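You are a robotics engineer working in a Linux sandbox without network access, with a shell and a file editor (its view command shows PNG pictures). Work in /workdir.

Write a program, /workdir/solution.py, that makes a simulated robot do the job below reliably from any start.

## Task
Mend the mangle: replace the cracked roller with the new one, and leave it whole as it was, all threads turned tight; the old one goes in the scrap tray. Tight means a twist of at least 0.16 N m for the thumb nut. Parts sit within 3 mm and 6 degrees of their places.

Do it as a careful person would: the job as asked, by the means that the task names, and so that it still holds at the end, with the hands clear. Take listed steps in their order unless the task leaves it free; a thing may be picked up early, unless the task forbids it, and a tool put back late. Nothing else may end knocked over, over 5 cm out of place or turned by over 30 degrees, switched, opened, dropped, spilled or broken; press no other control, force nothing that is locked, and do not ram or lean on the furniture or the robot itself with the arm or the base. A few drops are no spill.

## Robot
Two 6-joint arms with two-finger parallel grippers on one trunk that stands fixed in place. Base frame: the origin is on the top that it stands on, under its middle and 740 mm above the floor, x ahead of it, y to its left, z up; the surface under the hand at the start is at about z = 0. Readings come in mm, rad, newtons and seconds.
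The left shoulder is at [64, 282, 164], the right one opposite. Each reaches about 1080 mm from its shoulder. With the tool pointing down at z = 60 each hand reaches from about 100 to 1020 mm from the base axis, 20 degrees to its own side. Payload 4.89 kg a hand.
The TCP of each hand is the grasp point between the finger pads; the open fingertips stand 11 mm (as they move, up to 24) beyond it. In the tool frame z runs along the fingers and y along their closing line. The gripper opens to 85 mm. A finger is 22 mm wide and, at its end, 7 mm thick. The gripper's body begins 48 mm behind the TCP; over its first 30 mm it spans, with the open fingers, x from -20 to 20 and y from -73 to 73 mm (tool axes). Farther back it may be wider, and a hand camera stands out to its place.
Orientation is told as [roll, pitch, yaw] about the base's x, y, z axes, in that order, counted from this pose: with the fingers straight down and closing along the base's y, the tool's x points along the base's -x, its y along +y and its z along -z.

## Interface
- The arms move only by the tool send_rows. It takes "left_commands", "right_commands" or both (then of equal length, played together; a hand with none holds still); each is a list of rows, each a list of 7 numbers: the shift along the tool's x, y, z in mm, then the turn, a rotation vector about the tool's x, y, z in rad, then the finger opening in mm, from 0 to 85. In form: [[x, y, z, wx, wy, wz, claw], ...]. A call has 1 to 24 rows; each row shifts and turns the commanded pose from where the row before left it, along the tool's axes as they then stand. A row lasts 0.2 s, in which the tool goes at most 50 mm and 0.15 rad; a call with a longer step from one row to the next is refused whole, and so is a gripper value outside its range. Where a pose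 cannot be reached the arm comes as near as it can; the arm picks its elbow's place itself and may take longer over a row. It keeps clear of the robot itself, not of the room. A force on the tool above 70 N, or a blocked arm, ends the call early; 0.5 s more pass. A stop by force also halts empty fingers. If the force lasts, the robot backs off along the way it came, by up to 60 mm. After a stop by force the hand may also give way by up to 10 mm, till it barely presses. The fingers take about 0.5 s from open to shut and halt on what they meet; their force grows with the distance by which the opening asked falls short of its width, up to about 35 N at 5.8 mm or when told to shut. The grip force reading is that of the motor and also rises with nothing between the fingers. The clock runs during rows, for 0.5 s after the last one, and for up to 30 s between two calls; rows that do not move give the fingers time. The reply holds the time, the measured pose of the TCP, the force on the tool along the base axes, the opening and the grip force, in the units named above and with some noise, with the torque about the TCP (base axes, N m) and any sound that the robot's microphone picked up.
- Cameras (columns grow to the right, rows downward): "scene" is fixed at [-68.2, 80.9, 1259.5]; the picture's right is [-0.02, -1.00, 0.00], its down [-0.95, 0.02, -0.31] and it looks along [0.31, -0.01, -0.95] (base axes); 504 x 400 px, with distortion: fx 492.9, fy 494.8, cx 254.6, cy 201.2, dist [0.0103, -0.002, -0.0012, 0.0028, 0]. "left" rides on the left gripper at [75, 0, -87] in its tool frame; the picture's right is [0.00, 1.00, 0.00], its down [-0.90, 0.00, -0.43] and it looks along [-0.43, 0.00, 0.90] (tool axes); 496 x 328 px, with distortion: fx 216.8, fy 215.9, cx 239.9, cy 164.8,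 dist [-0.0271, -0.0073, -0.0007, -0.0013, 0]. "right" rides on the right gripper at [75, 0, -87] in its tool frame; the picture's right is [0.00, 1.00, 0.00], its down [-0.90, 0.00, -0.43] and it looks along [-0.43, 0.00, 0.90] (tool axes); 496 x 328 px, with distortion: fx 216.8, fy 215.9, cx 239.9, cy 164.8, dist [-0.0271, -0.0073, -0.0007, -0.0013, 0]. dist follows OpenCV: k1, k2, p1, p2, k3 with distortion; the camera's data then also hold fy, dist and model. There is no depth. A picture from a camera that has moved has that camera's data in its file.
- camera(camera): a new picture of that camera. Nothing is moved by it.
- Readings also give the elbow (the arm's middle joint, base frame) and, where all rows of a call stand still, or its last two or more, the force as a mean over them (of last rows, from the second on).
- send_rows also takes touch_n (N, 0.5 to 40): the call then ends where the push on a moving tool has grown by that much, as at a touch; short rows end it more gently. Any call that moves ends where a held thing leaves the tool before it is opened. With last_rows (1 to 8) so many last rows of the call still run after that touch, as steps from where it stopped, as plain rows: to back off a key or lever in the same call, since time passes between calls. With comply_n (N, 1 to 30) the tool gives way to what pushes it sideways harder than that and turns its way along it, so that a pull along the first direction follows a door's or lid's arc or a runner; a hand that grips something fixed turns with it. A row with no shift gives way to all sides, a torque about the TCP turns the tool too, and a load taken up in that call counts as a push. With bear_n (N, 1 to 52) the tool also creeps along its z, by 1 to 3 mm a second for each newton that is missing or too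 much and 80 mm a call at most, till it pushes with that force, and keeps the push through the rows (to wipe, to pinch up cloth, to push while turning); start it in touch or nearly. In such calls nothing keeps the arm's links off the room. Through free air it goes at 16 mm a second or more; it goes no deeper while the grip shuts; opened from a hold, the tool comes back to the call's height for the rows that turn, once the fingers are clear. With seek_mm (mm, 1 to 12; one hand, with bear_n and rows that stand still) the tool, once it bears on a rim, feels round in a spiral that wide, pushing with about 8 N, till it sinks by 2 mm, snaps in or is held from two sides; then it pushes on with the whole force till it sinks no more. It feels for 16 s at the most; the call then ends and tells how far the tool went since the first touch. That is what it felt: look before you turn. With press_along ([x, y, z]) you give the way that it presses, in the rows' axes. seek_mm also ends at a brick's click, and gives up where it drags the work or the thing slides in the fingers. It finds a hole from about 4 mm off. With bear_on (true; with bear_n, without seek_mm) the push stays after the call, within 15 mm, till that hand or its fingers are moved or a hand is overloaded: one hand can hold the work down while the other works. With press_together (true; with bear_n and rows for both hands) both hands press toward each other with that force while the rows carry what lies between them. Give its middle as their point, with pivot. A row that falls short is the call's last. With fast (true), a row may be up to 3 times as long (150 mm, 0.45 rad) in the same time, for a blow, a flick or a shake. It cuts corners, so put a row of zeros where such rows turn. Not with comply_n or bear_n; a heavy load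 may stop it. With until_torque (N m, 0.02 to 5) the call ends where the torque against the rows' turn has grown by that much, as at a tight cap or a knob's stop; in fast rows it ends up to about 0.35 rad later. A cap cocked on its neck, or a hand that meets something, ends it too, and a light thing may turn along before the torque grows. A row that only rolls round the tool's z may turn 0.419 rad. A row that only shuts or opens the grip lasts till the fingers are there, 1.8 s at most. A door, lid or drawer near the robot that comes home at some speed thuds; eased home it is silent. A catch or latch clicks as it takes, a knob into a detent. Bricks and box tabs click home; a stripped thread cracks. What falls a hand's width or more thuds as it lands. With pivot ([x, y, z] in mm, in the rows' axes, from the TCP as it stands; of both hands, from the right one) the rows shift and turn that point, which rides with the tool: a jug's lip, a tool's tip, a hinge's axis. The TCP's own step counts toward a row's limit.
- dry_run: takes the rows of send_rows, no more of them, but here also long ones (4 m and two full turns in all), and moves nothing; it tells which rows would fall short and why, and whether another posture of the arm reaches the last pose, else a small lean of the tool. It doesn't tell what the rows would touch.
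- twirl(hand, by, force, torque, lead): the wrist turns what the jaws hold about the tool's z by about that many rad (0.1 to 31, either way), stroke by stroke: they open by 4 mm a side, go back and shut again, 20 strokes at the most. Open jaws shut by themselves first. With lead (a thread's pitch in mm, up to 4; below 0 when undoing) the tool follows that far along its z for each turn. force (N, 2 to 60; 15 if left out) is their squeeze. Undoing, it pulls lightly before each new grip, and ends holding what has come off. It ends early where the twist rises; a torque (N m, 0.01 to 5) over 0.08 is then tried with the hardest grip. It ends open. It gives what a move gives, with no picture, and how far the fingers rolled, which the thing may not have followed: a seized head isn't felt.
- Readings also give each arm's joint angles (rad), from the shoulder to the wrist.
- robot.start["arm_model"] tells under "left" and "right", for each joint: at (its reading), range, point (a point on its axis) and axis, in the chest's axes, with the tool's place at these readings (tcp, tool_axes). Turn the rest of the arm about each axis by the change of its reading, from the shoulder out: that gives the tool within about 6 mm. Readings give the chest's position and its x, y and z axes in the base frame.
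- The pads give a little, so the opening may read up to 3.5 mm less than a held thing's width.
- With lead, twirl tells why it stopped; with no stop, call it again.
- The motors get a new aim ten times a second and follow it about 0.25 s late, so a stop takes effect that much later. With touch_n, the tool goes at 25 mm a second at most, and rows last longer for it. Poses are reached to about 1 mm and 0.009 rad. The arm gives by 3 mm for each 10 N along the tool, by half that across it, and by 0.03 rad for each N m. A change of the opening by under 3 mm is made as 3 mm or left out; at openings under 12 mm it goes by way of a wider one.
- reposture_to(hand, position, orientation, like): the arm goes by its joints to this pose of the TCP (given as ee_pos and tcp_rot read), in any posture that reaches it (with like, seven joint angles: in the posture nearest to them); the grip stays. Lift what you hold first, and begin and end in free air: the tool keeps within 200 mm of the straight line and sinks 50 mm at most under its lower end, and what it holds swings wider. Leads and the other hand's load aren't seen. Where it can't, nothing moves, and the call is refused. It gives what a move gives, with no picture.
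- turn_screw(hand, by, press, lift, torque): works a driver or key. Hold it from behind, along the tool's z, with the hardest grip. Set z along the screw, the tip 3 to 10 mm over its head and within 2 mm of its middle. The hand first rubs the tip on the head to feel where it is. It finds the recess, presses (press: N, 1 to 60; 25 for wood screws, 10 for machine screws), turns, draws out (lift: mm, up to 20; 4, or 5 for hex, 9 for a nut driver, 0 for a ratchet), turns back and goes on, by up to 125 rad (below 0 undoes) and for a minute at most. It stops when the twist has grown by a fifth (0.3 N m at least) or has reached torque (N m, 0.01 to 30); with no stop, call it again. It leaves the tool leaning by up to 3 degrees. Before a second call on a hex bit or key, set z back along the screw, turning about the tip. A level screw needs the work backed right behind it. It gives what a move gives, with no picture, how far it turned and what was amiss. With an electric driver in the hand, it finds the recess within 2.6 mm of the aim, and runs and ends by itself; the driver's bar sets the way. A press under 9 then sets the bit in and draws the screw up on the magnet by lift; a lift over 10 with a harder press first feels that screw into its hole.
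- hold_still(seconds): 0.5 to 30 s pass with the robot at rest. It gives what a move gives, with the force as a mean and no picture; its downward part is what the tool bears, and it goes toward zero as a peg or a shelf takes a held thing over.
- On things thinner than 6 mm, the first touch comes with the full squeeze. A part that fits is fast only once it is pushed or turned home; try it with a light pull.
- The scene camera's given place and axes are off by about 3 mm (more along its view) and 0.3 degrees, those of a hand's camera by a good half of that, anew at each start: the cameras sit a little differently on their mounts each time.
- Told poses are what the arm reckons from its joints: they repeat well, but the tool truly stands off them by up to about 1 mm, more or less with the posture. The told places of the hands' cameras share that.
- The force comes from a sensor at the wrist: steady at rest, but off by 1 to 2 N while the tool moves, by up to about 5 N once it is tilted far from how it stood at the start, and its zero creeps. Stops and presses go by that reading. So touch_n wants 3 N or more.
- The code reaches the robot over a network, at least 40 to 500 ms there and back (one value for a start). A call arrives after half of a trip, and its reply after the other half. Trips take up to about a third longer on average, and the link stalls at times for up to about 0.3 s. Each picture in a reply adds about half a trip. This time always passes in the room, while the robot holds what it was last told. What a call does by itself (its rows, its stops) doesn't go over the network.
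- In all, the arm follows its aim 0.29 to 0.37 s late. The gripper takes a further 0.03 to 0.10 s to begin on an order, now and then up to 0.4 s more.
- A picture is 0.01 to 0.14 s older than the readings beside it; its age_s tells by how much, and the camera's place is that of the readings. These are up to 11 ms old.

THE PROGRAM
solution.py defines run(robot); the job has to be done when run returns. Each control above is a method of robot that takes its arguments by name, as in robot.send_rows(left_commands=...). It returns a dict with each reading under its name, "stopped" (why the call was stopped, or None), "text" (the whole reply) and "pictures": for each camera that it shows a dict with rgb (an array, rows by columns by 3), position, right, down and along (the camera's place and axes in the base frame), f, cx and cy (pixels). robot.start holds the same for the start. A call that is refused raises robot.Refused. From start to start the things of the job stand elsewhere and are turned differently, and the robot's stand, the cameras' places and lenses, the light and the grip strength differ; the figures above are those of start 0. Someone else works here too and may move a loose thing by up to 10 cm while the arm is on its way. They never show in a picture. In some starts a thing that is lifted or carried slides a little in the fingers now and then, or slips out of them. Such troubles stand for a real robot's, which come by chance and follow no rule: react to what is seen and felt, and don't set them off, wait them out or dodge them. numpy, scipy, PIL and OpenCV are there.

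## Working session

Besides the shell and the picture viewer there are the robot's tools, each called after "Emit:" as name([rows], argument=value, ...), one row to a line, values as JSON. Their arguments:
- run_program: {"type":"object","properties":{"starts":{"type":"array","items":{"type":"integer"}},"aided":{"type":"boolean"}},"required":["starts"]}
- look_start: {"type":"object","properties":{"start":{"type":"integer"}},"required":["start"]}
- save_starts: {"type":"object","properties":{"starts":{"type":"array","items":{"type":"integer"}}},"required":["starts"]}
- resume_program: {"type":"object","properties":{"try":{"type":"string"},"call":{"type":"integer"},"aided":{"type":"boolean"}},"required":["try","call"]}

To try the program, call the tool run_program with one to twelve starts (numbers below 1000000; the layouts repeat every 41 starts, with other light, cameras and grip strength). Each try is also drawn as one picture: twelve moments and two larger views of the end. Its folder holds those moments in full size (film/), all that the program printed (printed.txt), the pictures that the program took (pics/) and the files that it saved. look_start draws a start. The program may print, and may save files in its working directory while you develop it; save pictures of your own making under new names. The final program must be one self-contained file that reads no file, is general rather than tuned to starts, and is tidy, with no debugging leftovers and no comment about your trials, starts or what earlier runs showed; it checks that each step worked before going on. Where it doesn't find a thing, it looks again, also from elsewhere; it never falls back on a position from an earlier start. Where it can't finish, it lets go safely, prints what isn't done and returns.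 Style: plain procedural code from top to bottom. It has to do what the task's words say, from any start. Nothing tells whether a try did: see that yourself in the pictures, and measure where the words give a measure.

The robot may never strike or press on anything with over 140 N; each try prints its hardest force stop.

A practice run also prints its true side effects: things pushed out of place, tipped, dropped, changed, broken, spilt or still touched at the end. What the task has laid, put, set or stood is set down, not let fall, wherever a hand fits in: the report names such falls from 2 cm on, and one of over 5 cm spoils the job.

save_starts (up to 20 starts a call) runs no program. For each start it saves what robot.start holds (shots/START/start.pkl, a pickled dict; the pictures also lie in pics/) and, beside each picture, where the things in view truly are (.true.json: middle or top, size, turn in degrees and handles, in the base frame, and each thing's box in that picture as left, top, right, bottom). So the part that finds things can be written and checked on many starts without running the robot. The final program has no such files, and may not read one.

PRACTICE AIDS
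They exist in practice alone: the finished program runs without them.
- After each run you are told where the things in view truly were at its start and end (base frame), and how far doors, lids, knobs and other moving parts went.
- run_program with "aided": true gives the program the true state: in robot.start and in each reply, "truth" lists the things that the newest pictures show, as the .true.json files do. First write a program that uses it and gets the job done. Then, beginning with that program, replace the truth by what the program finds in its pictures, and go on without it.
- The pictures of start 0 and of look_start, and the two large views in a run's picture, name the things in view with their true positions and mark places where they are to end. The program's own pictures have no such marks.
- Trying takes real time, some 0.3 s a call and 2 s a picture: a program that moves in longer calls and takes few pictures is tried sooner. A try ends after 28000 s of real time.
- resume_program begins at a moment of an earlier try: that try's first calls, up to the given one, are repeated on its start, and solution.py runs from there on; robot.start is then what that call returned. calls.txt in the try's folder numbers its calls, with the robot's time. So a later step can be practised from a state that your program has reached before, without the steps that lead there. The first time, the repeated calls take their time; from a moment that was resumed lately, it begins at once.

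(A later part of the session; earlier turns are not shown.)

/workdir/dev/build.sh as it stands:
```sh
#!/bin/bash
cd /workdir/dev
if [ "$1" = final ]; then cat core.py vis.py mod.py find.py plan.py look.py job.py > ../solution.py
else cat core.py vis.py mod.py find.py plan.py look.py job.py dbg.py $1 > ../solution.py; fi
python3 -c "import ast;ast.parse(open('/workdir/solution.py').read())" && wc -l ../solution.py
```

```bash
cd /workdir/dev; cat job.py
```

```text
# ---------------------------------------------------------------- taking and setting down

def take(grasp):
    """Grip a thing and lift it into the open. Returns whether it is held."""
    thing, hand, p, R = grasp['thing'], grasp['hand'], grasp['p'], grasp['R']
    slanted = R[2, 2] > -0.99
    if not (travel(hand, p - (110 if slanted else 45) * R[:, 2], R, grasp['jaw'])
            and move_exactly(hand, p - 45 * R[:, 2], R, within=0.8)):
        return False
    if thing['at'] != 'seat':
        view = look(hand)
        pose = fit_thing([view] + thing['views'], thing, thing['pose'], 3, 3 * is_long(thing), 0.1, (5, 4, 3, 2, 2))[0]
        pose, share = fit_thing([view], thing, pose, 0.5, 0, 0.01, (2, 2))
        if share < (0.2 if pose[1][2, 2] > 0.7 else 0.14):
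            return False
        turned = np.eye(3) if thing['kind'] == 'nut' else pose[1] @ thing['pose'][1].T
        p, R = pose[0] + turned @ (p - thing['pose'][0]), turned @ R
        thing['pose'] = pose
        move_exactly(hand, p - 45 * R[:, 2], R, within=0.8)
    above = p - 45 * R[:, 2]
    if not move(hand, p, step=5, touch_n=7):
        if np.linalg.norm(measured(hand)[0] - p) > 4:
            move(hand, above, step=15)
            return False
        move(hand, measured(hand)[0] + 3 * Z)
    set_jaw(hand, 0)
    if abs(reading(hand, 'opening') + 0.7 - grasp['width']) < 3.5:
        p, R = measured(hand)
        was_at, thing['at'] = thing['at'], None
        sag = (grasp['p'][2] - p[2]) * R[2] * (was_at == 'seat')
        world['load'] = dict(grasp, offset=(grasp['offset'] + sag) * (1, 0, 1))
        start = world['aim'][hand][0]
        if all(move(hand, start + shift, step=5, touch_n=25) for shift in grasp['way']):
            return True
        move(hand, start, step=5, touch_n=8)
        world['load'], thing['at'] = None, was_at
    set_jaw(hand, grasp['jaw'])
    move(hand, above, step=15)
    return False


def check_hold(hand):
    """Measure how the thing sits between the fingers now."""
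    load = world['load']
    thing, (p, R), view = load['thing'], measured(hand), look(hand)
    slack = np.array([1.5, 0.3, 4, 0, 0.05, 0.01] if is_long(thing) else [2, 0.3, 4, 0, 0.005, 0.005])
    (q, Q), share = max((fit_pose([view], thing['model'], (p + R @ load['offset'] - slide * Z, R @ load['turn']), slack)
                         for slide in (0, -5, 5, 10, 15, 20)), key=lambda fit: fit[1])
    if share > 0.3:
        load['offset'] = (q - p) @ R - thing['bias']
        if is_long(thing):
            load['turn'] = R.T @ Q


def held_centre(hand):
    p, R = measured(hand)
    return p + R @ world['load']['offset']


def fit_in(hand, centre, R):
    """Lower the held thing into its seat. Returns whether it has come down all the way."""
    load = world['load']
    for attempt, (du, dv) in enumerate([(0, 0), (0, 0), (1, 0), (-1, 0), (0, 1), (0, -1)]):
        check_hold(hand)
        tool = R @ load['turn'].T
        p = centre + 1.2 * (du * R[:, 1] + dv * R[:, 0]) - tool @ load['offset']
        above = p + load['thing']['free'] * Z
        move_exactly(hand, above, tool)
        move(hand, p - 6 * Z, step=5, touch_n=8 + 2 * attempt)
        if touched():
            if held_centre(hand)[2] - centre[2] > 2.5:
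                check_hold(hand)
            if held_centre(hand)[2] - centre[2] > 2.5:
                send(hand, still_rows(0), bear_n=10, seek_mm=4)
            if abs(held_centre(hand)[2] - centre[2]) < 3:
                return True
        move(hand, world['aim'][hand][0] * (1, 1, 0) + above * Z, step=10)
    return False


def lay_down(hand, centre, R):
    """Lower the held thing until it is borne. Returns whether that was at the height expected."""
    load = world['load']
    p = centre - R @ load['level'].T @ load['offset']
    move(hand, p - 8 * Z, step=4, touch_n=5)
    slid_far = reading(hand, 'opening') < load['width'] - 6
    if touched() and measured(hand)[0][2] - p[2] < (30 if slid_far else 20):
        return True
    world['blocked'].append(box(centre, R, load['thing']['size']))
    move(hand, p + 60 * Z, step=15)
    return False


def release(hand, at):
    load, world['load'] = world['load'], None
    p, R = measured(hand)
    thing = load['thing']
    thing.update(at=at, pose=thing['seat'] if at == 'seat' else (p + R @ load['offset'], R @ load['level']))
    set_jaw(hand, load['jaw'])
    move(hand, p - 45 * R[:, 2], step=15)


def put(hand, goal):
    """Set the held thing down at its goal or, failing that, on the table."""
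    load = world['load']
    thing = load['thing']
    for goal in (goal, 'table', 'table', 'table'):
        place = choose_place(hand, load, goal, places_for(thing, goal))
        if place:
            centre, R = place[1]
            tool = R @ load['level'].T
            hover = thing['free'] + 12 if goal == 'seat' else 40
            if not travel(hand, centre - tool @ load['offset'] + hover * Z, tool):
                world['blocked'].append(box(centre, R, thing['size']))
            elif (fit_in if goal == 'seat' else lay_down)(hand, centre, R):
                release(hand, goal)
                return
    raise Stuck(f"there is no place for {thing['name']}")


def note_drop():
    """Let what has slipped out come to rest, and note where to look for it."""
    load, world['load'] = world['load'], None
    thing, hand = load['thing'], load['hand']
    p, R = measured(hand)
    centre = p + R @ load['offset']
    if apart(centre, thing['seat'][0]) < 8 and centre[2] > thing['seat'][0][2] - 10:
        thing.update(at='seat', pose=thing['seat'])
    else:
        thing.update(at=None, pose=(centre, R @ load['level']))
    world['robot'].hold_still(seconds=4)
    set_jaw(hand, load['jaw'])
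    move(hand, p - 30 * R[:, 2], step=15)


def lies_in_tray(roller):
    find_tray()
    find(roller)
    (p, R), (centre, axes) = roller['pose'], world['tray']['pose']
    ends = (np.array([p - 110 * R[:, 0], p + 110 * R[:, 0]]) - centre) @ axes
    return p[2] < 35 and (np.abs(ends[:, :2]) < (140, 50)).all()


def bring(thing, goal):
    """Take a thing from wherever it is to its 'seat', the 'tray' or a free place on the 'table'."""
    failed = []
    for _ in range(12):
        if goal == 'tray':
            find_tray()
        if thing['at'] != 'seat':
            find(thing)
        if thing['at'] == goal == 'table':
            return
        grasp = plan(thing, goal, failed) or plan(thing, 'table', failed)
        if grasp is None:
            raise Stuck(f"{thing['name']} lies where it cannot be taken")
        try:
            if take(grasp):
                failed = []
                put(grasp['hand'], grasp['goal'])
                if thing['at'] == goal and (goal != 'tray' or lies_in_tray(thing)):
                    return
            else:
                failed.append(grasp)
                if len(failed) > 1:
                    thing['at'] = None
        except Dropped:
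            note_drop()
    raise Stuck(f"{thing['name']} could not be brought to the {goal}")


# ---------------------------------------------------------------- the threads

def go_to_nut(nut, height):
    """Put the open fingers round a nut on its rod."""
    hand, p = world['main'], np.r_[nut['seat'][0][:2], height + nut['grip']]
    if not (travel(hand, p + 25 * Z, tool_axes(world['yaw']), 46) and move(hand, p, step=5, touch_n=7)):
        raise Stuck(f"{nut['name']} cannot be reached")
    return hand


def regrip(hand, nut, roll, height):
    """Open, roll the wrist to this angle, and grip the nut again squarely on its rod."""
    send(hand, still_rows(40, 1) + roll_rows(roll - wrist_roll(hand), 40) + still_rows(40))
    world['aim'][hand] = measured(hand)
    upright = tool_axes(bearing(-measured(hand)[1][:, 0]))
    move_exactly(hand, np.r_[nut['seat'][0][:2], height + nut['grip']], upright, within=0.9)
    idle = force(hand)
    set_jaw(hand, 0)
    if not 24 < reading(hand, 'opening') < 33:
        raise Stuck(f"{nut['name']} is not on its rod")
    return idle


def leave_nut(hand):
    send(hand, still_rows(46) + roll_rows(np.clip(wrist_roll(hand), -2.5, 2.5) - wrist_roll(hand), 46))
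    move(hand, world['aim'][hand][0] + 25 * Z, step=15)


def unscrew(nut):
    """Turn a nut back, stroke by stroke, until it follows a light pull."""
    hand, height, stroke = go_to_nut(nut, NUT_Z), NUT_Z, 5.8
    rise = stroke / (2 * PI) * THREAD_PITCH
    for _ in range(14):
        idle = regrip(hand, nut, stroke / 2, height)
        send(hand, roll_rows(-stroke, 0, -rise) + [[0, 0, -2.5, 0, 0, 0, 0]] + still_rows(0, 3))
        free = idle[2] - force(hand)[2] < 2.5
        send(hand, [[0, 0, 2.5, 0, 0, 0, 0]])
        height = min(height + rise, LOOSE_NUT_Z)
        if free and height > LOOSE_NUT_Z - 2:
            leave_nut(hand)
            return
    raise Stuck(f"{nut['name']} does not come off its thread")


def twist_home(hand, nut):
    """Turn a seated nut on in small steps until it stands fast. Returns the greatest twist that it bore."""
    if wrist_roll(hand) > 1.4:
        regrip(hand, nut, wrist_roll(hand) - PI, NUT_Z)
    send(hand, roll_rows(-0.02, 0) + still_rows(0))
    idle, greatest = reading(hand, 'ft_torque')[2], 0.0
    for _ in range(60):
        send(hand, roll_rows(0.025, 0) + still_rows(0, 1))
        greatest = max(greatest, reading(hand, 'ft_torque')[2] - max(idle, 0))
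        if greatest > FINAL_TWIST:
            break
    return greatest


def tighten(nut):
    """Run a loose nut down its thread and turn it tight. Returns the twist reached."""
    hand, height, stroke = go_to_nut(nut, LOOSE_NUT_Z), LOOSE_NUT_Z, 1.75 * PI
    fall = stroke / (2 * PI) * THREAD_PITCH
    for count in range(16):
        regrip(hand, nut, -2.9, height)
        rows = [[0, 0, 1.0 * (count == 0), 0, 0, 0, 0]] + roll_rows(stroke, 0, fall)
        if not send(hand, rows, until_torque=0.15):
            twist = twist_home(hand, nut)
            if twist > 1.5 * TIGHT_TWIST:
                leave_nut(hand)
                return twist
        height = max(height - fall, NUT_Z)
    raise Stuck(f"{nut['name']} does not turn tight")


# ---------------------------------------------------------------- the job

def let_go():
    """Set down what is held, as gently as can be, and take the hands away."""
    hand = world['load'] and world['load']['hand']
    try:
        if hand:
            put(hand, 'table')
    except Stuck:
        move(hand, world['aim'][hand][0] * (1, 1, 0), step=5, touch_n=5)
        release(hand, 'table')
    for hand in HANDS:
        if world['aim'][hand][0][2] < 300:
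            move(hand, world['aim'][hand][0] + 40 * Z, jaw=max(world['jaw'][hand], 46), step=10)
            move(hand, np.r_[world['aim'][hand][0][:2], 400])


def begin(robot):
    world.update(robot=robot, reply=robot.start, main=HANDS[0], busy=None, load=None, things=[], blocked=[], origin=300 * X)
    world['aim'] = {hand: measured(hand) for hand in HANDS}
    world['jaw'] = {hand: 85 for hand in HANDS}
    world['mount'] = {hand: CAMERA_MOUNT for hand in HANDS}
    world['shoulder'] = {hand: np.add(robot.start['chest position'], robot.start['arm_model'][hand]['point'][0])
                         for hand in HANDS}
    world['feet'] = np.array([(*world['shoulder'][hand][:2], z, 78) for hand in HANDS for z in (0, 50, 100, 160)])
    world['resting'] = {hand: arm_posture(hand, *standby_pose(hand))[2] for hand in HANDS}
    world['fixed'] = world['room'] = [box(*solid) for solid in MAST]


def run(robot):
    begin(robot)
    nuts, blocks = ['the right nut', 'the left nut'], ['the right block', 'the left block']
    steps = [step for nut in nuts for step in ((nut, 'unscrewed'), (nut, 'table'))]
    steps += [(name, 'table') for name in ['the yoke'] + blocks] + [('the cracked roller', 'tray')]
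    steps += [(name, 'seat') for name in ['the new roller'] + blocks + ['the yoke']]
    steps += [step for nut in nuts for step in ((nut, 'seat'), (nut, 'tightened'))]
    try:
        for hand in sorted(HANDS, key=lambda hand: abs(world['aim'][hand][0][1])):
            move(hand, *ready_pose(hand), 85)
        for hand in HANDS:
            move(hand, *standby_pose(hand))
        things = survey()
        while steps:
            name, goal = steps[0]
            if goal == 'unscrewed':
                unscrew(things[name])
            elif goal == 'tightened':
                print(f'{name} is tight at {tighten(things[name]):.2f} N m')
            else:
                bring(things[name], goal)
            steps.pop(0)
        for hand in HANDS:
            stand_by(hand)
        print('The mangle is mended.')
    except (Stuck, robot.Refused) as trouble:
        print(f'Stopped: {trouble}. Not done: ' + ', '.join(f'{name} ({goal})' for name, goal in steps))
        try:
            let_go()
        except (Stuck, Dropped, robot.Refused) as trouble:
            print(f'The hands could not be cleared: {trouble}')
```

```bash
cd /workdir/dev; cat dbg.py sab.py ed.py lg.sh mock.py tl.py t20.py up.py; ls ../runs | tail -30
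```

```text
# ======== debugging wrappers (never in the final file)
import pickle, time, traceback, functools
np.set_printoptions(suppress=True, linewidth=200, precision=1)
DBG = {'n': 0, 'truth': None, 'last': {}}
say = print
TRUE_NAME = {'nut': 'thumb nut', 'block': 'bearing block', 'yoke': 'yoke bar', 'old roller': 'cracked roller', 'new roller': 'new roller', 'tray': 'scrap tray', 'cradle': 'roller cradle'}


def log(*a):
    with open('log.txt', 'a') as f: say(f"{world['reply']['t']:.0f}", *a, file=f)


def print(*a):
    log(*a); say(*a)


def state(hand):
    r = world['reply']; h = hand
    return f"{h[0]} {r[h+'_ee_pos']} {r[h+'_tcp_rot']} F{force(h).round(1).tolist()} T{r[h+'_ft_torque']} op {r[h+'_opening']} " + ' '.join(l for l in r['text'].split('\n') if 'heard' in l)


class Spy:
    def __init__(s, robot): s.r = robot
    def __getattr__(s, n): return getattr(s.r, n)
    def camera(s, camera):
        r = s.r.camera(camera=camera); DBG['n'] += 1; DBG['truth'] = r.get('truth')
        tag = '-'.join(f.name for f in traceback.extract_stack()[-6:-1] if f.name not in ('look', 'inner', 'look_down_on', '_look'))[-40:]
        pickle.dump((dict(r['pictures'][camera]), r.get('truth'), {k: v for k, v in world['reply'].items() if k not in ('pictures', 'truth', 'text', 'arm_model')}), open(f"p{DBG['n']:03d}_{tag.split('-')[-1].replace('_', '')}_{camera}.pkl", 'wb'))
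        return r


def true_near(thing, p):
    c = [t for t in DBG['truth'] or [] if t['name'] == TRUE_NAME.get(thing['kind'])]
    return min(c, key=lambda t: np.linalg.norm(np.array(t['centre']) - p)) if c else None


def versus(thing, pose):
    t = true_near(thing, pose[0])
    s = f"{pose[0]} yaw {np.degrees(bearing(pose[1][:, 0])):.1f} z {pose[1][:, 2].round(1)}"
    return s + (f" | err {pose[0] - t['centre']} tyaw {t['yaw']} tilt {t['tilt']}" if t else ' | no truth')


def wrap_with(name, after=None, before=None):
    f = globals()[name]
    def inner(*a, **k):
        if before: before(*a, **k)
        t0 = time.process_time(); r = f(*a, **k); DBG['dt'] = time.process_time() - t0
        if after: after(r, *a, **k)
        return r
    globals()[name] = inner


def _send(r, hand, rows, **o):
    if not r or o.get('seek_mm') or 'heard' in world['reply']['text']:
        log('  STOP' if not r else '  note', o, (world['reply']['stopped'] or 'none')[:90], state(hand))
        if not world['reply']['stopped'] and not r: log('   TEXT', ' / '.join(l for l in world['reply']['text'].split('\n') if not l.startswith(('left_', 'right_', 'chest', 't:')))[:300])


def _plan(g, thing, goal, failed):
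    if not g: log('plan', thing['name'], goal, 'NONE', f"{DBG['dt']:.1f}s"); return
    e = Rotation.from_matrix(g['R'] @ np.diag([-1., 1, -1])).as_euler('xyz', degrees=True)
    log('plan', thing['name'], goal, g['hand'], g['p'], e, 'jaw', round(g['jaw']), 'off', g['offset'], 'way', [w.round().tolist() for w in g['way']], f"{DBG['dt']:.1f}s")


def _hold(r, hand):
    l = world['load']; p, R = measured(hand); t = true_near(l['thing'], p)
    log(f"  hold p{DBG['n']}", l['thing']['kind'], l['offset'], 'tilt', np.degrees(Rotation.from_matrix(l['level'].T @ l['turn']).as_rotvec()), 'err', (l['offset'] - (t['centre'] - p) @ R) if t else None)


wrap_with('send', _send)
wrap_with('plan', _plan)
wrap_with('check_hold', _hold)
wrap_with('sight', lambda r, views, thing, near: log(f"  sight p{DBG['n']} x{len(views)}", thing['name'], near, '->', versus(thing, r) if r else f'None {true_near(thing, near)}', f"{DBG['dt']:.1f}s"))
wrap_with('make_out', lambda r, thing, *a, **k: log(f"  make_out p{DBG['n']}", thing['name'], versus(thing, r)))
wrap_with('find_rod', lambda r, p: log(f"  rod p{DBG['n']}", p, '->', r))
wrap_with('take', lambda r, g: log(f"  take p{DBG['n']}", r, versus(g['thing'], g['thing']['pose']) if g['thing']['pose'] is not g['thing']['seat'] else '', state(g['hand'])))
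wrap_with('route', lambda r, hand, s, g, jaw: (r is None or len(r) > 2 or DBG['dt'] > 1.5) and log('  route', hand, s[0], g[0], r and [q[0] for q in r], f"{DBG['dt']:.1f}s"))
wrap_with('fit_in', lambda r, hand, c, R: log('  fit_in', r, held_centre(hand) - c))
wrap_with('lay_down', lambda r, hand, c, R: log('  lay_down', r, c, held_centre(hand) - c))
wrap_with('bring', before=lambda t, g: log('== bring', t['name'], g))
wrap_with('unscrew', lambda r, n: log('== unscrewed', n['name']))
wrap_with('regrip', lambda r, hand, nut, roll, h: log('  regrip', round(h, 1), r, state(hand)))
wrap_with('twist_home', lambda r, hand, nut: log('  twist', r, state(hand)))
wrap_with('note_drop', before=lambda: (log('DROPPED', world['load']['thing']['name'], state(world['load']['hand'])), say('DROPPED', world['load']['thing']['name'])))
wrap_with('survey', lambda r: log('survey', world['origin'], round(world['yaw'], 4), world['main'], 'table', world['table'].tolist(), 'crank', world['fixed'][3][0], 'room', [b[0] for b in world['room']], {n: t['pose'] and t['pose'][0] for n, t in r.items() if t['at'] != 'seat'}))
_run = run


def run(robot):
    try: _run(Spy(robot))
    except Exception:
        log(traceback.format_exc()); say(traceback.format_exc()[-900:])


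# ======== harness: opens the fingers on purpose, to practise the recovery
SAB = {'rng': None, 'left': None, 'first': True}
_send0, _bring0, _take0 = send, bring, take


def bring(thing, goal):
    if SAB['rng'] is None:
        SAB['rng'] = np.random.default_rng(int(world['robot'].start['pictures']['scene']['rgb'].sum()) + SALT)
        SAB['kind'] = FOCUS[SAB['rng'].integers(len(FOCUS))]; print('FOCUS', SAB['kind'])
    SAB['first'] = True
    return _bring0(thing, goal)


def take(grasp):
    hit = grasp['thing']['kind'].endswith(SAB['kind']) and SAB['rng'].random() < (1 if SAB['first'] else 0.15)
    SAB['left'] = int(SAB['rng'].integers(3, 42)) if hit else None
    r = _take0(grasp)
    if r: SAB['first'] = False
    return r


def send(hand, rows, **o):
    if world['load'] and SAB['left'] is not None:
        if len(rows) > SAB['left']:
            n, SAB['left'], SAB['first'] = SAB['left'], None, False
            rows = [list(r) for r in rows[:n + 1]]
            for r in rows[-2:]: r[6] = min(85, reading(hand, 'opening') + 12)
            load, world['load'] = world['load'], None
            _send0(hand, rows + still_rows(rows[-1][6], 1)); world['load'] = load
            return _send0(hand, still_rows(0, 4))
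        SAB['left'] -= len(rows)
    return _send0(hand, rows, **o)


SALT, FOCUS = 0, ['nut', 'block', 'yoke', 'roller']
def sub(f,a,b,n=1):
    s=open('/workdir/dev/'+f).read(); assert s.count(a)>=1,(f,a); open('/workdir/dev/'+f,'w').write(s.replace(a,b) if n==0 else s.replace(a,b,n))
def func(f,name,new):
    """replace a whole top-level function"""
    import re
    s=open('/workdir/dev/'+f).read(); m=re.search(r'^def '+name+r'\(.*?(?=^\n\n(?:def |# ---|\Z)|\Z)',s,re.S|re.M); assert m,name
    open('/workdir/dev/'+f,'w').write(s[:m.start()]+new.strip('\n')+'\n'+s[m.end():])
#!/bin/bash
# lg.sh dir from-time [to-time]
grep -v regrip /workdir/runs/$1/log.txt | awk -v a=$2 -v b=${3:-99999} '$1+0>=a && $1+0<=b' | sed -e "s/stopped in row [0-9]* (right hand): //; s/the force on the tool changed by as much as was asked; the *r* *//; s/'name': //; s/'size': \[[^]]*\], //; s/\.0\([],]\)/\1/g; s/  */ /g; s/the //g" | sed -e "s,force on tool changed by as much as was asked; r ,,; s, T\[[^]]*\],," | cut -c1-${W:-190}
# offline planning test with a kinematic stand-in for the robot
import sys,os,json,glob,pickle,time
exec(''.join(open(f'/workdir/dev/{n}.py').read() for n in 'core vis mod find plan look job'.split()))
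np.set_printoptions(suppress=True,linewidth=200,precision=0)
def layout(n):
    T={}
    for f in glob.glob(f'/workdir/shots/{n}/pics/*.true.json'):
        for t in json.load(open(f))['things']: T.setdefault(t['name'],t)
    return T
class Mock:
    class Refused(Exception): pass
    def __init__(s,n):
        s.start=pickle.load(open(f'/workdir/shots/{n}/start.pkl','rb')); world['reply']=s.start
        s.pose={h:measured(h) for h in HANDS}; s.jaw={h:85 for h in HANDS}; s.rows=0; s.width=30
    def hold_still(s,seconds): pass
    def send_rows(s,**k):
        stopped=None
        for h in HANDS:
            rows=k.get(h+'_commands')
            if not rows: continue
            p,R=s.pose[h]
            for r in rows:
                assert np.linalg.norm(r[:3])<=50 and (np.linalg.norm(r[3:6])<=0.15 or (abs(r[3])+abs(r[4])<1e-9 and abs(r[5])<0.419)),r
                p,R=p+R@r[:3],R@spin(r[3:6]); s.rows+=1
            if k.get('touch_n') and world['load'] and p[2]<s.pose[h][0][2]-5: stopped='touch'; p=p+6*Z
            s.pose[h]=p,R; s.jaw[h]=rows[-1][6]
        out=dict(stopped=stopped,text='',t=s.rows*0.2)
        for h in HANDS:
            p,R=s.pose[h]; out[h+'_ee_pos']=p; out[h+'_tcp_rot']=Rotation.from_matrix(R@np.diag([-1.,1,-1])).as_euler('xyz')
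            out[h+'_opening']=s.jaw[h] or s.width; out[h+'_wrist_force']=[0,0,0]
        return out
def tp(t): return np.array(t['centre'],float),spin(Z*np.radians(t['yaw']))
def survey():
    y=T['yoke bar']['centre']; o=np.array([round((y[0]+2)/50)*50-1.7,round(y[1]/50)*50,0.])
    world['table']=np.array([[-100,o[1]-795],[o[0]+452,o[1]+795]])
    world['room'].append(box((world['table'][1,0]+50,0,500),UPRIGHT,(100,3000,1000)))
    if 'mangle leaflet' in T:
        c,R=tp(T['mangle leaflet']); R=R@spin(Z*PI/2); foot=c*(1,1,0)-R@(96,0,0); width=430
        world['room']+=[box(foot+R@(70,0,131),R@spin(Y*0.46),(8,width,296)),box(foot+R@(162,0,133),R,(64,width,266)),box(foot+R@(115,0,40),R,(150,width,80))]
    rods=[o+(0,s*ROD_V,0) for s in(-1,1)]; place_mangle(*rods,(-1,))
    rooms={hand:min(clearance(hand,on_mangle(0,v,260),tool_axes(0),46,stack(world['room'])) for v in(-ROD_V,0,ROD_V)) for hand in HANDS}
    world['main']=max(HANDS,key=lambda h:min(rooms[h],25)-(h=='left'))
    LOG.append(f"o {o[:2]} {world['main']} {rooms['right']:.0f}/{rooms['left']:.0f}")
    across, along = spin(Z * world['yaw']), spin(Z * (world['yaw'] + PI / 2))
    for side, word, rod in zip((-1, 1), ('right', 'left'), rods):
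        add_thing('nut', f'the {word} nut', (np.r_[rod[:2], LOOSE_NUT_Z], across))
        add_thing('block', f'the {word} block', (on_mangle(0, side * BLOCK_V, BLOCK_Z), along * (side, side, 1)))
    add_thing('yoke', 'the yoke', (on_mangle(0, 0, YOKE_Z), along))
    old = add_thing('old roller', 'the cracked roller', (on_mangle(0, 0, ROLLER_Z), along))
    world['tray'], new = add_thing('tray', 'the scrap tray'), add_thing('new roller', 'the new roller')
    world['tray'].update(pose=(o+(20,-345,15),UPRIGHT),at='table'); new.update(pose=tp(T['new roller']),at='table',seat=old['seat'])
    cr=add_thing('cradle','the cradle'); cr.update(pose=tp(T['roller cradle']) if 'roller cradle' in T else (o+(10,330,13),UPRIGHT),at='table')
    return {t['name']:t for t in world['things']}
def look(h): return {'x':1}
def find(t):
    t['at']=None; assert look_down_on(np.r_[t['pose'][0][:2],10],bearing(t['pose'][1][:,0])),'no viewpoint'; t['at']='table'; t['views']=[]
def find_tray(): assert look_down_on(world['tray']['pose'][0],bearing(world['tray']['pose'][1][:,1]),300),'no tray view'
def fit_thing(v,t,pose,*a): return pose,1
def check_hold(h): pass
def unscrew(n): go_to_nut(n,NUT_Z); move(world['main'],world['aim'][world['main']][0]+30*Z)
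def tighten(n): unscrew(n); return 0
def print(*a):
    if 'Stopped' in a[0] or 'could not' in a[0]: LOG.append('!!!! '+a[0][:100])
_plan,_route,_release=plan,route,release
def plan(t,goal,failed):
    t0=time.time(); g=_plan(t,goal,failed); dt=time.time()-t0
    if g:
        world['robot'].width=g['width']-0.7
        e=Rotation.from_matrix(g['R']@np.diag([-1.,1,-1])).as_euler('xyz',degrees=True)
        if t['kind']=='new roller' or failed or abs(e[:2]).max()>1 or dt>2 or VERB: LOG.append(f"[{t['name'][4:]}>{goal} {g['hand'][0]} e{e} off{g['offset']} j{g['jaw']:.0f} way{g['way'][-1]} {dt:.1f}s]")
    else: LOG.append(f"[{t['name'][4:]}>{goal} none {dt:.1f}s]")
    return g
def route(h,s,g,jaw):
    p=g[0]; t0=time.time(); r=_route(h,s,g,jaw); dt=time.time()-t0
    if r is None or len(r)>2 or dt>2: LOG.append(f"(route {h[0]} {world['aim'][h][0]}>{p} {r and len(r)} {dt:.1f}s)")
    return r
def release(h,at):
    t=world['load']['thing']; _release(h,at)
    if at=='table': PARK.append(f"{t['kind'][0]}{t['pose'][0][:2]-world['origin'][:2]}{'|' if abs(t['pose'][1][0,0])>0.7 else '-'}")
VERB=os.environ.get('V')
import builtins
if __name__=='__main__':
  for n in map(int,sys.argv[1:]):
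    T=layout(n); LOG=[]; PARK=[]; m=Mock(n); t0=time.time(); run(m)
    builtins.print(n,*LOG,'park',*PARK,f'rows {m.rows} {time.time()-t0:.0f}s',flush=True)
# test helpers
import sys,glob,pickle,os,time
src=''.join(open(f'/workdir/dev/{n}.py').read() for n in os.environ.get('SRC','core vis mod').split())
exec(src)
np.set_printoptions(suppress=True,linewidth=200,precision=2)
def nominal_from(s,h):
    world['reply']=s; p,R=measured(h); pic=s['pictures'][h]
    return R.T@(pic['position']-p), R.T@np.column_stack([pic['right'],pic['down'],pic['along']])
NOM=(np.array([75,0,-87.]),Rotation.from_euler('xyz',[-25.49,0,90],degrees=True).as_matrix())
def view_of(rd,pic,h):
    world['reply']=rd; v=make_view(pic,h,measured(h),reading(h,'opening')); v['tool']=measured(h); return v
def load_view(fn):
    pic,tr,rd=pickle.load(open(fn,'rb')); v=view_of(rd,pic,fn.split('_')[-1][:-4]); v['truth']=tr; v['rd']=rd; return v
def setup(n):
    s=pickle.load(open(f'/workdir/shots/{n}/start.pkl','rb'))
    world['mount']={h:NOM for h in ('left','right')}
    return s
def overlay(view,model,pose,k=4,box=None,gam=0.7,col=(0,255,0),im=None):
    if im is None: im=cv2.resize((255*(view['rgb'][:,:,::-1].clip(0,255)/255.)**gam).astype(np.uint8),None,fx=k,fy=k,interpolation=cv2.INTER_CUBIC)
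    p,R=pose; e=seen_edges(model,(view['position']-p)@R); u=project(view,p+e[:,:3]@R.T); fr=sample(view['free'],u)>0.9
    for q,f in zip(u,fr): cv2.circle(im,tuple(((q+0.5)*k-0.5).round().astype(int).clip(-9999,9999).tolist()),1,col if f else (0,0,255),-1)
    if box:
        c=project(view,p); x,y=(c*k).astype(int); im=cv2.copyMakeBorder(im,box,box,box,box,0)
        x=int(np.clip(x,0,im.shape[1]-2*box)); y=int(np.clip(y,0,im.shape[0]-2*box)); im=im[y:y+2*box,x:x+2*box]
    return im
def montage(ims,n,out='/workdir/dev/v.png'):
    ims=list(ims)
    while len(ims)%n: ims.append(ims[0]*0)
    cv2.imwrite(out,np.vstack([np.hstack(ims[i:i+n]) for i in range(0,len(ims),n)]))
def label(im,t):
    im=np.ascontiguousarray(im); cv2.putText(im,t,(4,14),0,0.45,(0,255,255),1); return im
def setup_cal(n):
    s=setup(n%41)
    for h in ('left','right'): calibrate(h,s['pictures'][h])
    return s
def tpose(t): return np.array(t['centre'],float),spin(Z*np.radians(t['yaw']))
def tnear(v,name,p=None):
    p=v['tool'][0] if p is None else p
    c=[t for t in v['truth'] if t['name']==name]; return min(c,key=lambda t:np.linalg.norm(np.array(t['centre'])-p)) if c else None
import os,re; os.environ['SRC']='core vis mod find plan look'
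exec(open('tl.py').read())
world['table']=np.array([[128,-1000],[800,1000.]])
def cal(d):
    world['mount']={h:NOM for h in HANDS}
    for f in sorted(glob.glob(d+'/p00[12]_survey*.pkl')):
        pic,tr,rd=pickle.load(open(f,'rb')); calibrate(f.split('_')[-1][:-4],pic)
if __name__=='__main__':
 th=KINDS['nut']
 for d in sorted(glob.glob('/workdir/runs/018*')):
    cal(d); L=open(d+'/log.txt').read().split('\n'); last=None
    for l in L:
        m=re.search(r'sight p(\d+) the \w+ nut',l)
        if m: last=int(m[1])
        m=re.search(r'take p(\d+) True \[',l)
        if m and last and int(m[1])==last+1:
            a,b=[load_view(glob.glob(f'{d}/p{k:03d}*.pkl')[0]) for k in (last,last+1)]
            t=tnear(b,'thumb nut'); c=np.array(t['centre'],float); out=[]
            if t['tilt']<45: H=[(c*(1,1,0)+8*Z,R) for R in (UPRIGHT,UPSIDE_DOWN)]
            else:
                r=[x for x in search(b,th,(),c,30) if abs(x[1][1][2,2])<0.5][0][1]; H=[r,(r[0],spin(PI*Z)@r[1])]
            for vs in ([a],[b],[a,b]):
                fs=[fit_thing(vs,th,h,6,0,0.3) for h in H]
                if t['tilt']>45: fs.sort(key=lambda f:np.linalg.norm(f[0][0]-c))
                out.append(f"{fs[0][1]:.2f}/{fs[1][1]:.2f}"+(f"({np.linalg.norm(fs[0][0][0]-c):.1f},{np.linalg.norm(fs[1][0][0]-c):.1f})" if t['tilt']>45 else ''))
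            print(d[-7:],last,t['tilt'],*out)
import sys,pickle,cv2,numpy as np
out=sys.argv[1]; k=float(sys.argv[2]); ims=[]
for f in sys.argv[3:]:
    if f.endswith('.pkl'):
        p=pickle.load(open(f,'rb')); p=p[0] if isinstance(p,tuple) else p
        im=p['rgb'][:,:,::-1]
    else: im=cv2.imread(f)
    im=cv2.resize(im[::-1,::-1],None,fx=k,fy=k,interpolation=cv2.INTER_CUBIC)
    cv2.putText(im,f.split('/')[-1],(5,20),0,0.6,(0,255,255),1)
    ims.append(im)
n=max(1,int(2000//ims[0].shape[1])); n=min(n,len(ims))
while len(ims)%n: ims.append(ims[0]*0)
cv2.imwrite(out,np.vstack([np.hstack(ims[i:i+n]) for i in range(0,len(ims),n)]))
016_start4
016_start6
016_start8
017_start0
017_start32
017_start39
018_start1
018_start14
018_start30
018_start32
018_start33
018_start37
018_start39
018_start4
018_start40
018_start5
018_start7
018_start9
019_start10
019_start11
019_start12
019_start13
019_start15
019_start16
019_start17
019_start2
019_start20
019_start3
019_start6
019_start8
```

```bash
cd /workdir/dev; ./build.sh; ls ../runs/019_start11 | head -20; W=200 ./lg.sh 019_start11 0 | tail -60; cat ../runs/019_start11/printed.txt | head -30
```

```text
1497 ../solution.py
calls.txt
film
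film.png
log.txt
p001_survey_left.pkl
p002_survey_right.pkl
p003_survey_right.pkl
p004_findrod_right.pkl
p005_findrod_right.pkl
p006_examine_right.pkl
p007_tour_right.pkl
p008_tour_right.pkl
p009_examine_right.pkl
p010_examine_right.pkl
p011_examine_right.pkl
p012_tour_right.pkl
p013_examine_right.pkl
p014_examine_right.pkl
p015_tour_right.pkl
p016_tour_right.pkl
567 STOP {} stopped in row 3 (left hand): arm was blocked (forearm on something outside); comm l [677.9, 775.9, 217.3] [-0.002, -0.019, 0.326] F[-0.1, -0.9, 1.1] op 85.3 
570 STOP {} stopped in row 4 (left hand): arm was blocked (forearm on something outside); comm l [678.5, 775.7, 216.4] [0, -0.019, 0.084] F[-0.7, -1.1, 0.3] op 85.3 
572 STOP {} stopped in row 5 (left hand): arm was blocked (forearm on something outside); comm l [679.1, 776.9, 216.4] [0, -0.021, 0.412] F[-0.3, -1.5, -0.4] op 85.3 
574 STOP {} stopped in row 3 (left hand): arm was blocked (forearm on something outside); comm l [679, 776.5, 215.9] [0, -0.021, 0.316] F[-0.1, -0.1, 0.7] op 85.3 
576 STOP {} stopped in row 3 (left hand): arm was blocked (forearm on something outside); comm l [679.4, 775.1, 216.7] [-0.002, -0.018, 0.218] F[-0.2, -1.1, 0.2] op 85.3 
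582 sight p25 x1 right block [677.6 811.9 10. ] -> None {'bearing block', 'centre': [347, 150, 166], 'yaw': -90, 'tilt': 4, 'foot_top_z': [138, 194]} 0.1s
584 STOP {} stopped in row 2 (left hand): arm was blocked (forearm on something outside); comm l [696.6, 772.1, 200.4] [0.004, -0.005, 1.853] F[-0.3, -0.5, 0.1] op 85.3 
587 STOP {} stopped in row 4 (left hand): arm was blocked (forearm on something outside); comm l [696.7, 759.3, 199.9] [0.002, -0.004, 1.595] F[-0.3, -0.8, -0.2] op 85.3 
590 STOP {} stopped in row 5 (left hand): arm was blocked (forearm on something outside); comm l [696.9, 772, 200.4] [0.001, -0.002, 1.211] F[-0.5, -1.3, -0.2] op 85.3 
592 STOP {} stopped in row 1 (left hand): arm was blocked (forearm on something outside); comm l [697, 771.6, 199.4] [0.002, -0.002, 1.197] F[-0.6, -1.1, -0.1] op 85.3 
594 STOP {} stopped in row 4 (left hand): arm was blocked (forearm on something outside); comm l [697.2, 771.1, 199.5] [0.002, 0.002, 0.869] F[-0.5, -0.3, 0.3] op 85.3 
596 STOP {} stopped in row 3 (left hand): arm was blocked (forearm on something outside); comm l [698, 771.1, 199.7] [0.002, 0.002, 0.761] F[0.4, -0.9, -0.1] op 85.3 
601 sight p26 x1 right block [693.8 816.4 10. ] -> None {'bearing block', 'centre': [347, 150, 166], 'yaw': -90, 'tilt': 4, 'foot_top_z': [138, 194]} 1.1s
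605 STOP {} stopped in row 2 (left hand): arm was blocked; commanded pose is now measured l [684.5, 774.4, 200] [-0.002, -0.003, 1.854] F[-0.3, -1, 0.4] op 85.3 
608 STOP {} stopped in row 10 (left hand): arm was blocked (forearm on something outside); com l [679.6, 774.3, 199.9] [-0.002, -0.002, 0.697] F[0.6, -1.2, 0.3] op 85.3 
611 STOP {} stopped in row 3 (left hand): arm was blocked (forearm on something outside); comm l [676.6, 774.8, 199.7] [0, -0.002, 0.548] F[0.6, -1.2, 0.1] op 85.3 
614 STOP {} stopped in row 9 (left hand): arm was blocked (forearm on something outside); comm l [674.5, 775.2, 199.1] [0.002, 0, 1.548] F[0.9, -1, 0.5] op 85.3 
617 STOP {} stopped in row 4 (left hand): arm was blocked (forearm on something outside); comm l [673.3, 763.1, 199.4] [0.001, -0.002, 1.356] F[-0.2, -1.2, 1] op 85.3 
620 STOP {} stopped in row 7 (left hand): arm was blocked (forearm on something outside); comm l [667.1, 775.3, 199.2] [0.005, 0.002, 1.999] F[-1, -1.4, 0.6] op 85.3 
623 STOP {} stopped in row 5 (left hand): arm was blocked (forearm on something outside); comm l [666.5, 762.6, 198.5] [0.009, 0.003, 1.574] F[-0.5, -1.7, 0.2] op 85.3 
629 STOP {} stopped in row 15 (left hand): arm was blocked (forearm on something outside); com l [663.2, 765.8, 199.5] [0.004, 0, -0.44] F[-0.2, -0.9, 0.3] op 85.3 
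635 sight p27 x1 right block [656.8 801. 10. ] -> None {'bearing block', 'centre': [347, 150, 166], 'yaw': -90, 'tilt': 4, 'foot_top_z': [138, 194]} 0.1s
680 sight p30 x1 right block [ 124. -362. 10.] -> None {'bearing block', 'centre': [347, -51, 166], 'yaw': -90, 'tilt': 4, 'foot_top_z': [138, 194]} 0.9s
745 sight p33 x1 right block [272. 384.9 10. ] -> None {'bearing block', 'centre': [347, 150, 166], 'yaw': -90, 'tilt': 4, 'foot_top_z': [138, 194]} 0.4s
749 sight p34 x1 right block [272. 384.9 10. ] -> None {'bearing block', 'centre': [347, 150, 166], 'yaw': -90, 'tilt': 4, 'foot_top_z': [138, 194]} 0.4s
753 sight p35 x1 right block [277.6 417.1 10. ] -> None {'bearing block', 'centre': [347, 150, 166], 'yaw': -90, 'tilt': 4, 'foot_top_z': [138, 194]} 0.3s
756 sight p36 x1 right block [277.6 417.1 10. ] -> None {'bearing block', 'centre': [347, 150, 166], 'yaw': -90, 'tilt': 4, 'foot_top_z': [138, 194]} 0.4s
801 sight p38 x1 right block [449.1 358.5 10. ] -> None {'bearing block', 'centre': [347, 150, 166], 'yaw': -90, 'tilt': 4, 'foot_top_z': [138, 194]} 0.1s
805 sight p39 x1 right block [449.1 358.5 10. ] -> None {'bearing block', 'centre': [347, 150, 166], 'yaw': -90, 'tilt': 4, 'foot_top_z': [138, 194]} 0.1s
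833 sight p41 x1 right block [448. 480.2 10. ] -> None {'bearing block', 'centre': [347, 150, 166], 'yaw': -90, 'tilt': 4, 'foot_top_z': [138, 194]} 0.2s
836 sight p42 x1 right block [448. 480.2 10. ] -> None {'bearing block', 'centre': [347, 150, 166], 'yaw': -90, 'tilt': 4, 'foot_top_z': [138, 194]} 0.2s
842 STOP {} stopped in row 11 (left hand): arm was blocked; commanded pose is now measured l [672.6, 761.8, 200.3] [-0.005, 0.009, 0.173] F[-0.2, -0.8, 0.1] op 85.3 
844 STOP {} stopped in row 3 (left hand): arm was blocked (forearm on something outside); comm l [676.4, 773.2, 200.7] [-0.005, 0.007, 0.073] F[-0.5, -1.4, 1.1] op 85.3 
847 sight p43 x1 right block [755.1 818.1 10. ] -> None {'bearing block', 'centre': [347, 150, 166], 'yaw': -90, 'tilt': 4, 'foot_top_z': [138, 194]} 0.9s
850 STOP {} stopped in row 2 (left hand): arm was blocked; commanded pose is now measured l [637.6, 781.6, 201.5] [0, 0.002, 0.285] F[-0.5, -0.1, 0.9] op 85.3 
852 STOP {} stopped in row 2 (left hand): arm was blocked (forearm on something outside); comm l [638.8, 781, 201.4] [0, 0.002, 0.262] F[-0.5, -0.3, 0.2] op 85.3 
856 sight p44 x1 right block [755.1 818.1 10. ] -> None {'bearing block', 'centre': [347, 150, 166], 'yaw': -90, 'tilt': 4, 'foot_top_z': [138, 194]} 0.9s
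881 sight p46 x1 right block [ 67.7 -357.1 10. ] -> None {'bearing block', 'centre': [347, -51, 166], 'yaw': -90, 'tilt': 4, 'foot_top_z': [138, 194]} 1.0s
886 sight p47 x1 right block [ 67.1 -363.9 10. ] -> None {'bearing block', 'centre': [347, -51, 166], 'yaw': -90, 'tilt': 4, 'foot_top_z': [138, 194]} 0.8s
931 sight p51 x1 right block [ 47.2 -406.1 10. ] -> None {'bearing block', 'centre': [347, -51, 166], 'yaw': -90, 'tilt': 4, 'foot_top_z': [138, 194]} 0.7s
935 sight p52 x1 right block [ 47.2 -406.1 10. ] -> None {'bearing block', 'centre': [347, -51, 166], 'yaw': -90, 'tilt': 4, 'foot_top_z': [138, 194]} 0.7s
957 route right [ 229.6 -320.6 399.6] [ 148.8 -591.9 200. ] [array([ 229.6, -320.6, 399.6]), array([ 318.2, -459.5, 361.4]), array([ 148.8, -591.9, 325. ])] 0.6s
973 sight p54 x1 right block [ 109.3 -457.5 10. ] -> None {'bearing block', 'centre': [347, -51, 166], 'yaw': -90, 'tilt': 4, 'foot_top_z': [138, 194]} 0.6s
977 sight p55 x1 right block [ 109.3 -457.5 10. ] -> None {'bearing block', 'centre': [347, -51, 166], 'yaw': -90, 'tilt': 4, 'foot_top_z': [138, 194]} 0.6s
1030 sight p58 x1 right block [ 46.4 419.5 10. ] -> None {'bearing block', 'centre': [347, 150, 166], 'yaw': -90, 'tilt': 4, 'foot_top_z': [138, 194]} 0.7s
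1034 sight p59 x1 right block [ 46.4 419.5 10. ] -> None {'bearing block', 'centre': [347, 150, 166], 'yaw': -90, 'tilt': 4, 'foot_top_z': [138, 194]} 0.7s
1078 sight p61 x1 right block [103.7 464.4 10. ] -> None {'bearing block', 'centre': [347, 150, 166], 'yaw': -90, 'tilt': 4, 'foot_top_z': [138, 194]} 0.7s
1082 sight p62 x1 right block [103.7 464.4 10. ] -> None {'bearing block', 'centre': [347, 150, 166], 'yaw': -90, 'tilt': 4, 'foot_top_z': [138, 194]} 0.8s
1109 sight p64 x1 right block [772.8 457.1 10. ] -> None {'bearing block', 'centre': [347, 150, 166], 'yaw': -90, 'tilt': 4, 'foot_top_z': [138, 194]} 1.0s
1113 sight p65 x1 right block [768.8 439.2 10. ] -> None {'bearing block', 'centre': [347, 150, 166], 'yaw': -90, 'tilt': 4, 'foot_top_z': [138, 194]} 0.9s
1157 sight p67 x1 right block [ 69.6 -387.3 10. ] -> None {'bearing block', 'centre': [347, -51, 166], 'yaw': -90, 'tilt': 4, 'foot_top_z': [138, 194]} 0.8s
1202 sight p69 x1 right block [ 64.7 -445.5 10. ] -> None {'bearing block', 'centre': [347, -51, 166], 'yaw': -90, 'tilt': 4, 'foot_top_z': [138, 194]} 0.7s
1206 sight p70 x1 right block [ 64.7 -445.5 10. ] -> None {'bearing block', 'centre': [347, -51, 166], 'yaw': -90, 'tilt': 4, 'foot_top_z': [138, 194]} 0.7s
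1238 sight p72 x1 right block [ 67.6 383.2 10. ] -> None {'bearing block', 'centre': [347, 150, 166], 'yaw': -90, 'tilt': 4, 'foot_top_z': [138, 194]} 0.8s
1243 sight p73 x1 right block [ 67.6 383.2 10. ] -> None {'bearing block', 'centre': [347, 150, 166], 'yaw': -90, 'tilt': 4, 'foot_top_z': [138, 194]} 0.7s
1248 sight p74 x1 right block [123.9 429.7 10. ] -> None {'bearing block', 'centre': [347, 150, 166], 'yaw': -90, 'tilt': 4, 'foot_top_z': [138, 194]} 0.9s
1291 sight p76 x1 right block [ 64.4 439.9 10. ] -> None {'bearing block', 'centre': [347, 150, 166], 'yaw': -90, 'tilt': 4, 'foot_top_z': [138, 194]} 0.7s
1291 Stopped: right block is not to be found. Not done: right block (table), left block (table), cracked roller (tray), new roller (seat), right block (seat), left block (seat), yoke (seat), right nut
1295 STOP {} none r [186.9, 372.1, 361.4] [-0.007, -0.002, 2.644] F[-0.1, 1, -0.3] op 85.3 
1295 TEXT right hand out of reach, approached as far as arm can: row 4 (row 4: joint 3 at its end (1 is at shoulder); short by 39.0 mm and 0.0 rad) / right joints allow a turn about tool's z of: [4.36
FOCUS block
DROPPED the right block
Stopped: the right block is not to be found. Not done: the right block (table), the left block (table), the cracked roller (tray), the new roller (seat), the right block (seat), the left block (seat), the yoke (seat), the right nut (seat), the right nut (tightened), the left nut (seat), the left nut (tightened)
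```

```bash
cd /workdir/dev; W=260 ./lg.sh 019_start11 0 565 | grep -v "STOP {'touch" | tail -32; python3 - <<'E'
import cv2,numpy as np
ims=[cv2.imread(f'/workdir/shots/{n}/pics/000_scene.png') for n in (11,0,5,30)]
cv2.imwrite('/workdir/dev/v.png',np.vstack([np.hstack(ims[:2]),np.hstack(ims[2:])]))
E
ls ../runs/019_start11/film; ls ../shots/11/pics
```

```text
146 == bring right nut table
146 plan right nut table right [347.9 -87. 243.5] [ 0. 0. -0.] jaw 45 off [ 0. 0. 18.5] way [[0, 0, 24]] 0.0s
161 take p5 True r [348.4, -87.1, 267.8] [-0.004, 0, -0.005] F[0.1, -0.4, -1.1] op 29.9 
170 lay_down True [ 230. -154.7 8. ] [0.5 0.3 0. ]
270 == unscrewed left nut
270 == bring left nut table
270 plan left nut table right [348. 186.7 243.5] [ 0. 0. -0.] jaw 45 off [ 0. 0. 18.5] way [[0, 0, 24]] 0.0s
285 take p5 True r [347.7, 186, 267.4] [0.004, -0.004, 0] F[0.7, 0.3, -1.2] op 29.1 
299 lay_down True [470. 85.3 8. ] [ 0.3 -0.9 0.1]
302 == bring yoke table
302 plan yoke table right [347.9 49.8 218.8] [ 0. 0. 90.] jaw 48 off [ 0. 0. 17.8] way [[0, 0, 48]] 0.1s
317 take p5 True r [347.8, 49.3, 265.4] [0.005, 0.003, 1.571] F[0.8, 0.4, -1.5] op 32.0 
328 lay_down True [ 590. -124.7 8. ] [ 0.2 -0.2 0.3]
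331 == bring right block table
331 plan right block table right [347.9 -50.2 190.5] [ 0. 0. -90.] jaw 48 off [ 0. 0. 24.5] way [[0, 0, 37]] 0.0s
351 take p5 True r [348.3, -50.7, 227.5] [-0.002, 0.001, -1.567] F[0.5, 0.5, -0.9] op 32.0 
356 DROPPED right block r [370.8, -69.6, 314.5] [-0.002, 0.002, -1.285] F[0.2, 0.6, -0.3] op 0.0 
371 sight p6 x1 right block [370.7 -69.6 10. ] -> None {'bearing block', 'centre': [347, -51, 166], 'yaw': -90, 'tilt': 4, 'foot_top_z': [138, 194]} 0.2s
393 sight p9 x1 right block [ 87.1 361.5 10. ] -> None {'bearing block', 'centre': [347, 150, 166], 'yaw': -90, 'tilt': 4, 'foot_top_z': [138, 194]} 0.9s
398 sight p10 x1 right block [ 79.6 353.9 10. ] -> None {'bearing block', 'centre': [347, 150, 166], 'yaw': -90, 'tilt': 4, 'foot_top_z': [138, 194]} 0.9s
404 sight p11 x1 right block [ 85.2 444.2 10. ] -> None {'bearing block', 'centre': [347, 150, 166], 'yaw': -90, 'tilt': 4, 'foot_top_z': [138, 194]} 0.8s
421 sight p13 x1 right block [ 448.7 -390.2 10. ] -> None {'bearing block', 'centre': [347, -51, 166], 'yaw': -90, 'tilt': 4, 'foot_top_z': [138, 194]} 0.2s
424 sight p14 x1 right block [ 448.7 -390.2 10. ] -> None {'bearing block', 'centre': [347, -51, 166], 'yaw': -90, 'tilt': 4, 'foot_top_z': [138, 194]} 0.2s
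454 sight p17 x1 right block [ 113.9 -392.5 10. ] -> None {'bearing block', 'centre': [347, -51, 166], 'yaw': -90, 'tilt': 4, 'foot_top_z': [138, 194]} 0.8s
458 sight p18 x1 right block [ 113.9 -392.5 10. ] -> None {'bearing block', 'centre': [347, -51, 166], 'yaw': -90, 'tilt': 4, 'foot_top_z': [138, 194]} 0.9s
520 sight p22 x1 right block [114. 393.6 10. ] -> None {'bearing block', 'centre': [347, 150, 166], 'yaw': -90, 'tilt': 4, 'foot_top_z': [138, 194]} 0.8s
524 sight p23 x1 right block [114. 393.6 10. ] -> None {'bearing block', 'centre': [347, 150, 166], 'yaw': -90, 'tilt': 4, 'foot_top_z': [138, 194]} 0.8s
553 STOP {} stopped in row 12 (left hand): arm was blocked (forearm on something outside); com l [672.7, 759.9, 236.7] [-0.011, -0.009, -1.21] F[-0.1, -0.6, 0.6] op 85.3 
557 STOP {} stopped in row 9 (left hand): arm was blocked (forearm on something outside); comm l [675.7, 763.3, 228.5] [-0.004, -0.01, -0.086] F[-0.2, -0.4, 0.2] op 85.3 
559 STOP {} stopped in row 3 (left hand): arm was blocked (forearm on something outside); comm l [676.5, 774, 222] [-0.005, -0.01, 0.007] F[0.2, 0, 0.3] op 85.3 
563 STOP {} stopped in row 6 (left hand): arm was blocked (forearm on something outside); comm l [676.8, 764.1, 223.2] [-0.003, -0.016, 0.546] F[0.3, -1, -0.4] op 85.3 
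565 STOP {} stopped in row 5 (left hand): arm was blocked (forearm on something outside); comm l [677.9, 775.1, 218.5] [-0.004, -0.016, 0.218] F[-0.7, -0.6, -0.2] op 85.3 
00_0s.png
01_46s.png
02_86s.png
03_144s.png
04_204s.png
05_317s.png
06_445s.png
07_649s.png
08_762s.png
09_942s.png
10_1103s.png
11_1295s.png
000_left.json
000_left.png
000_left.true.json
000_right.json
000_right.png
000_right.true.json
000_scene.json
000_scene.png
000_scene.true.json
```

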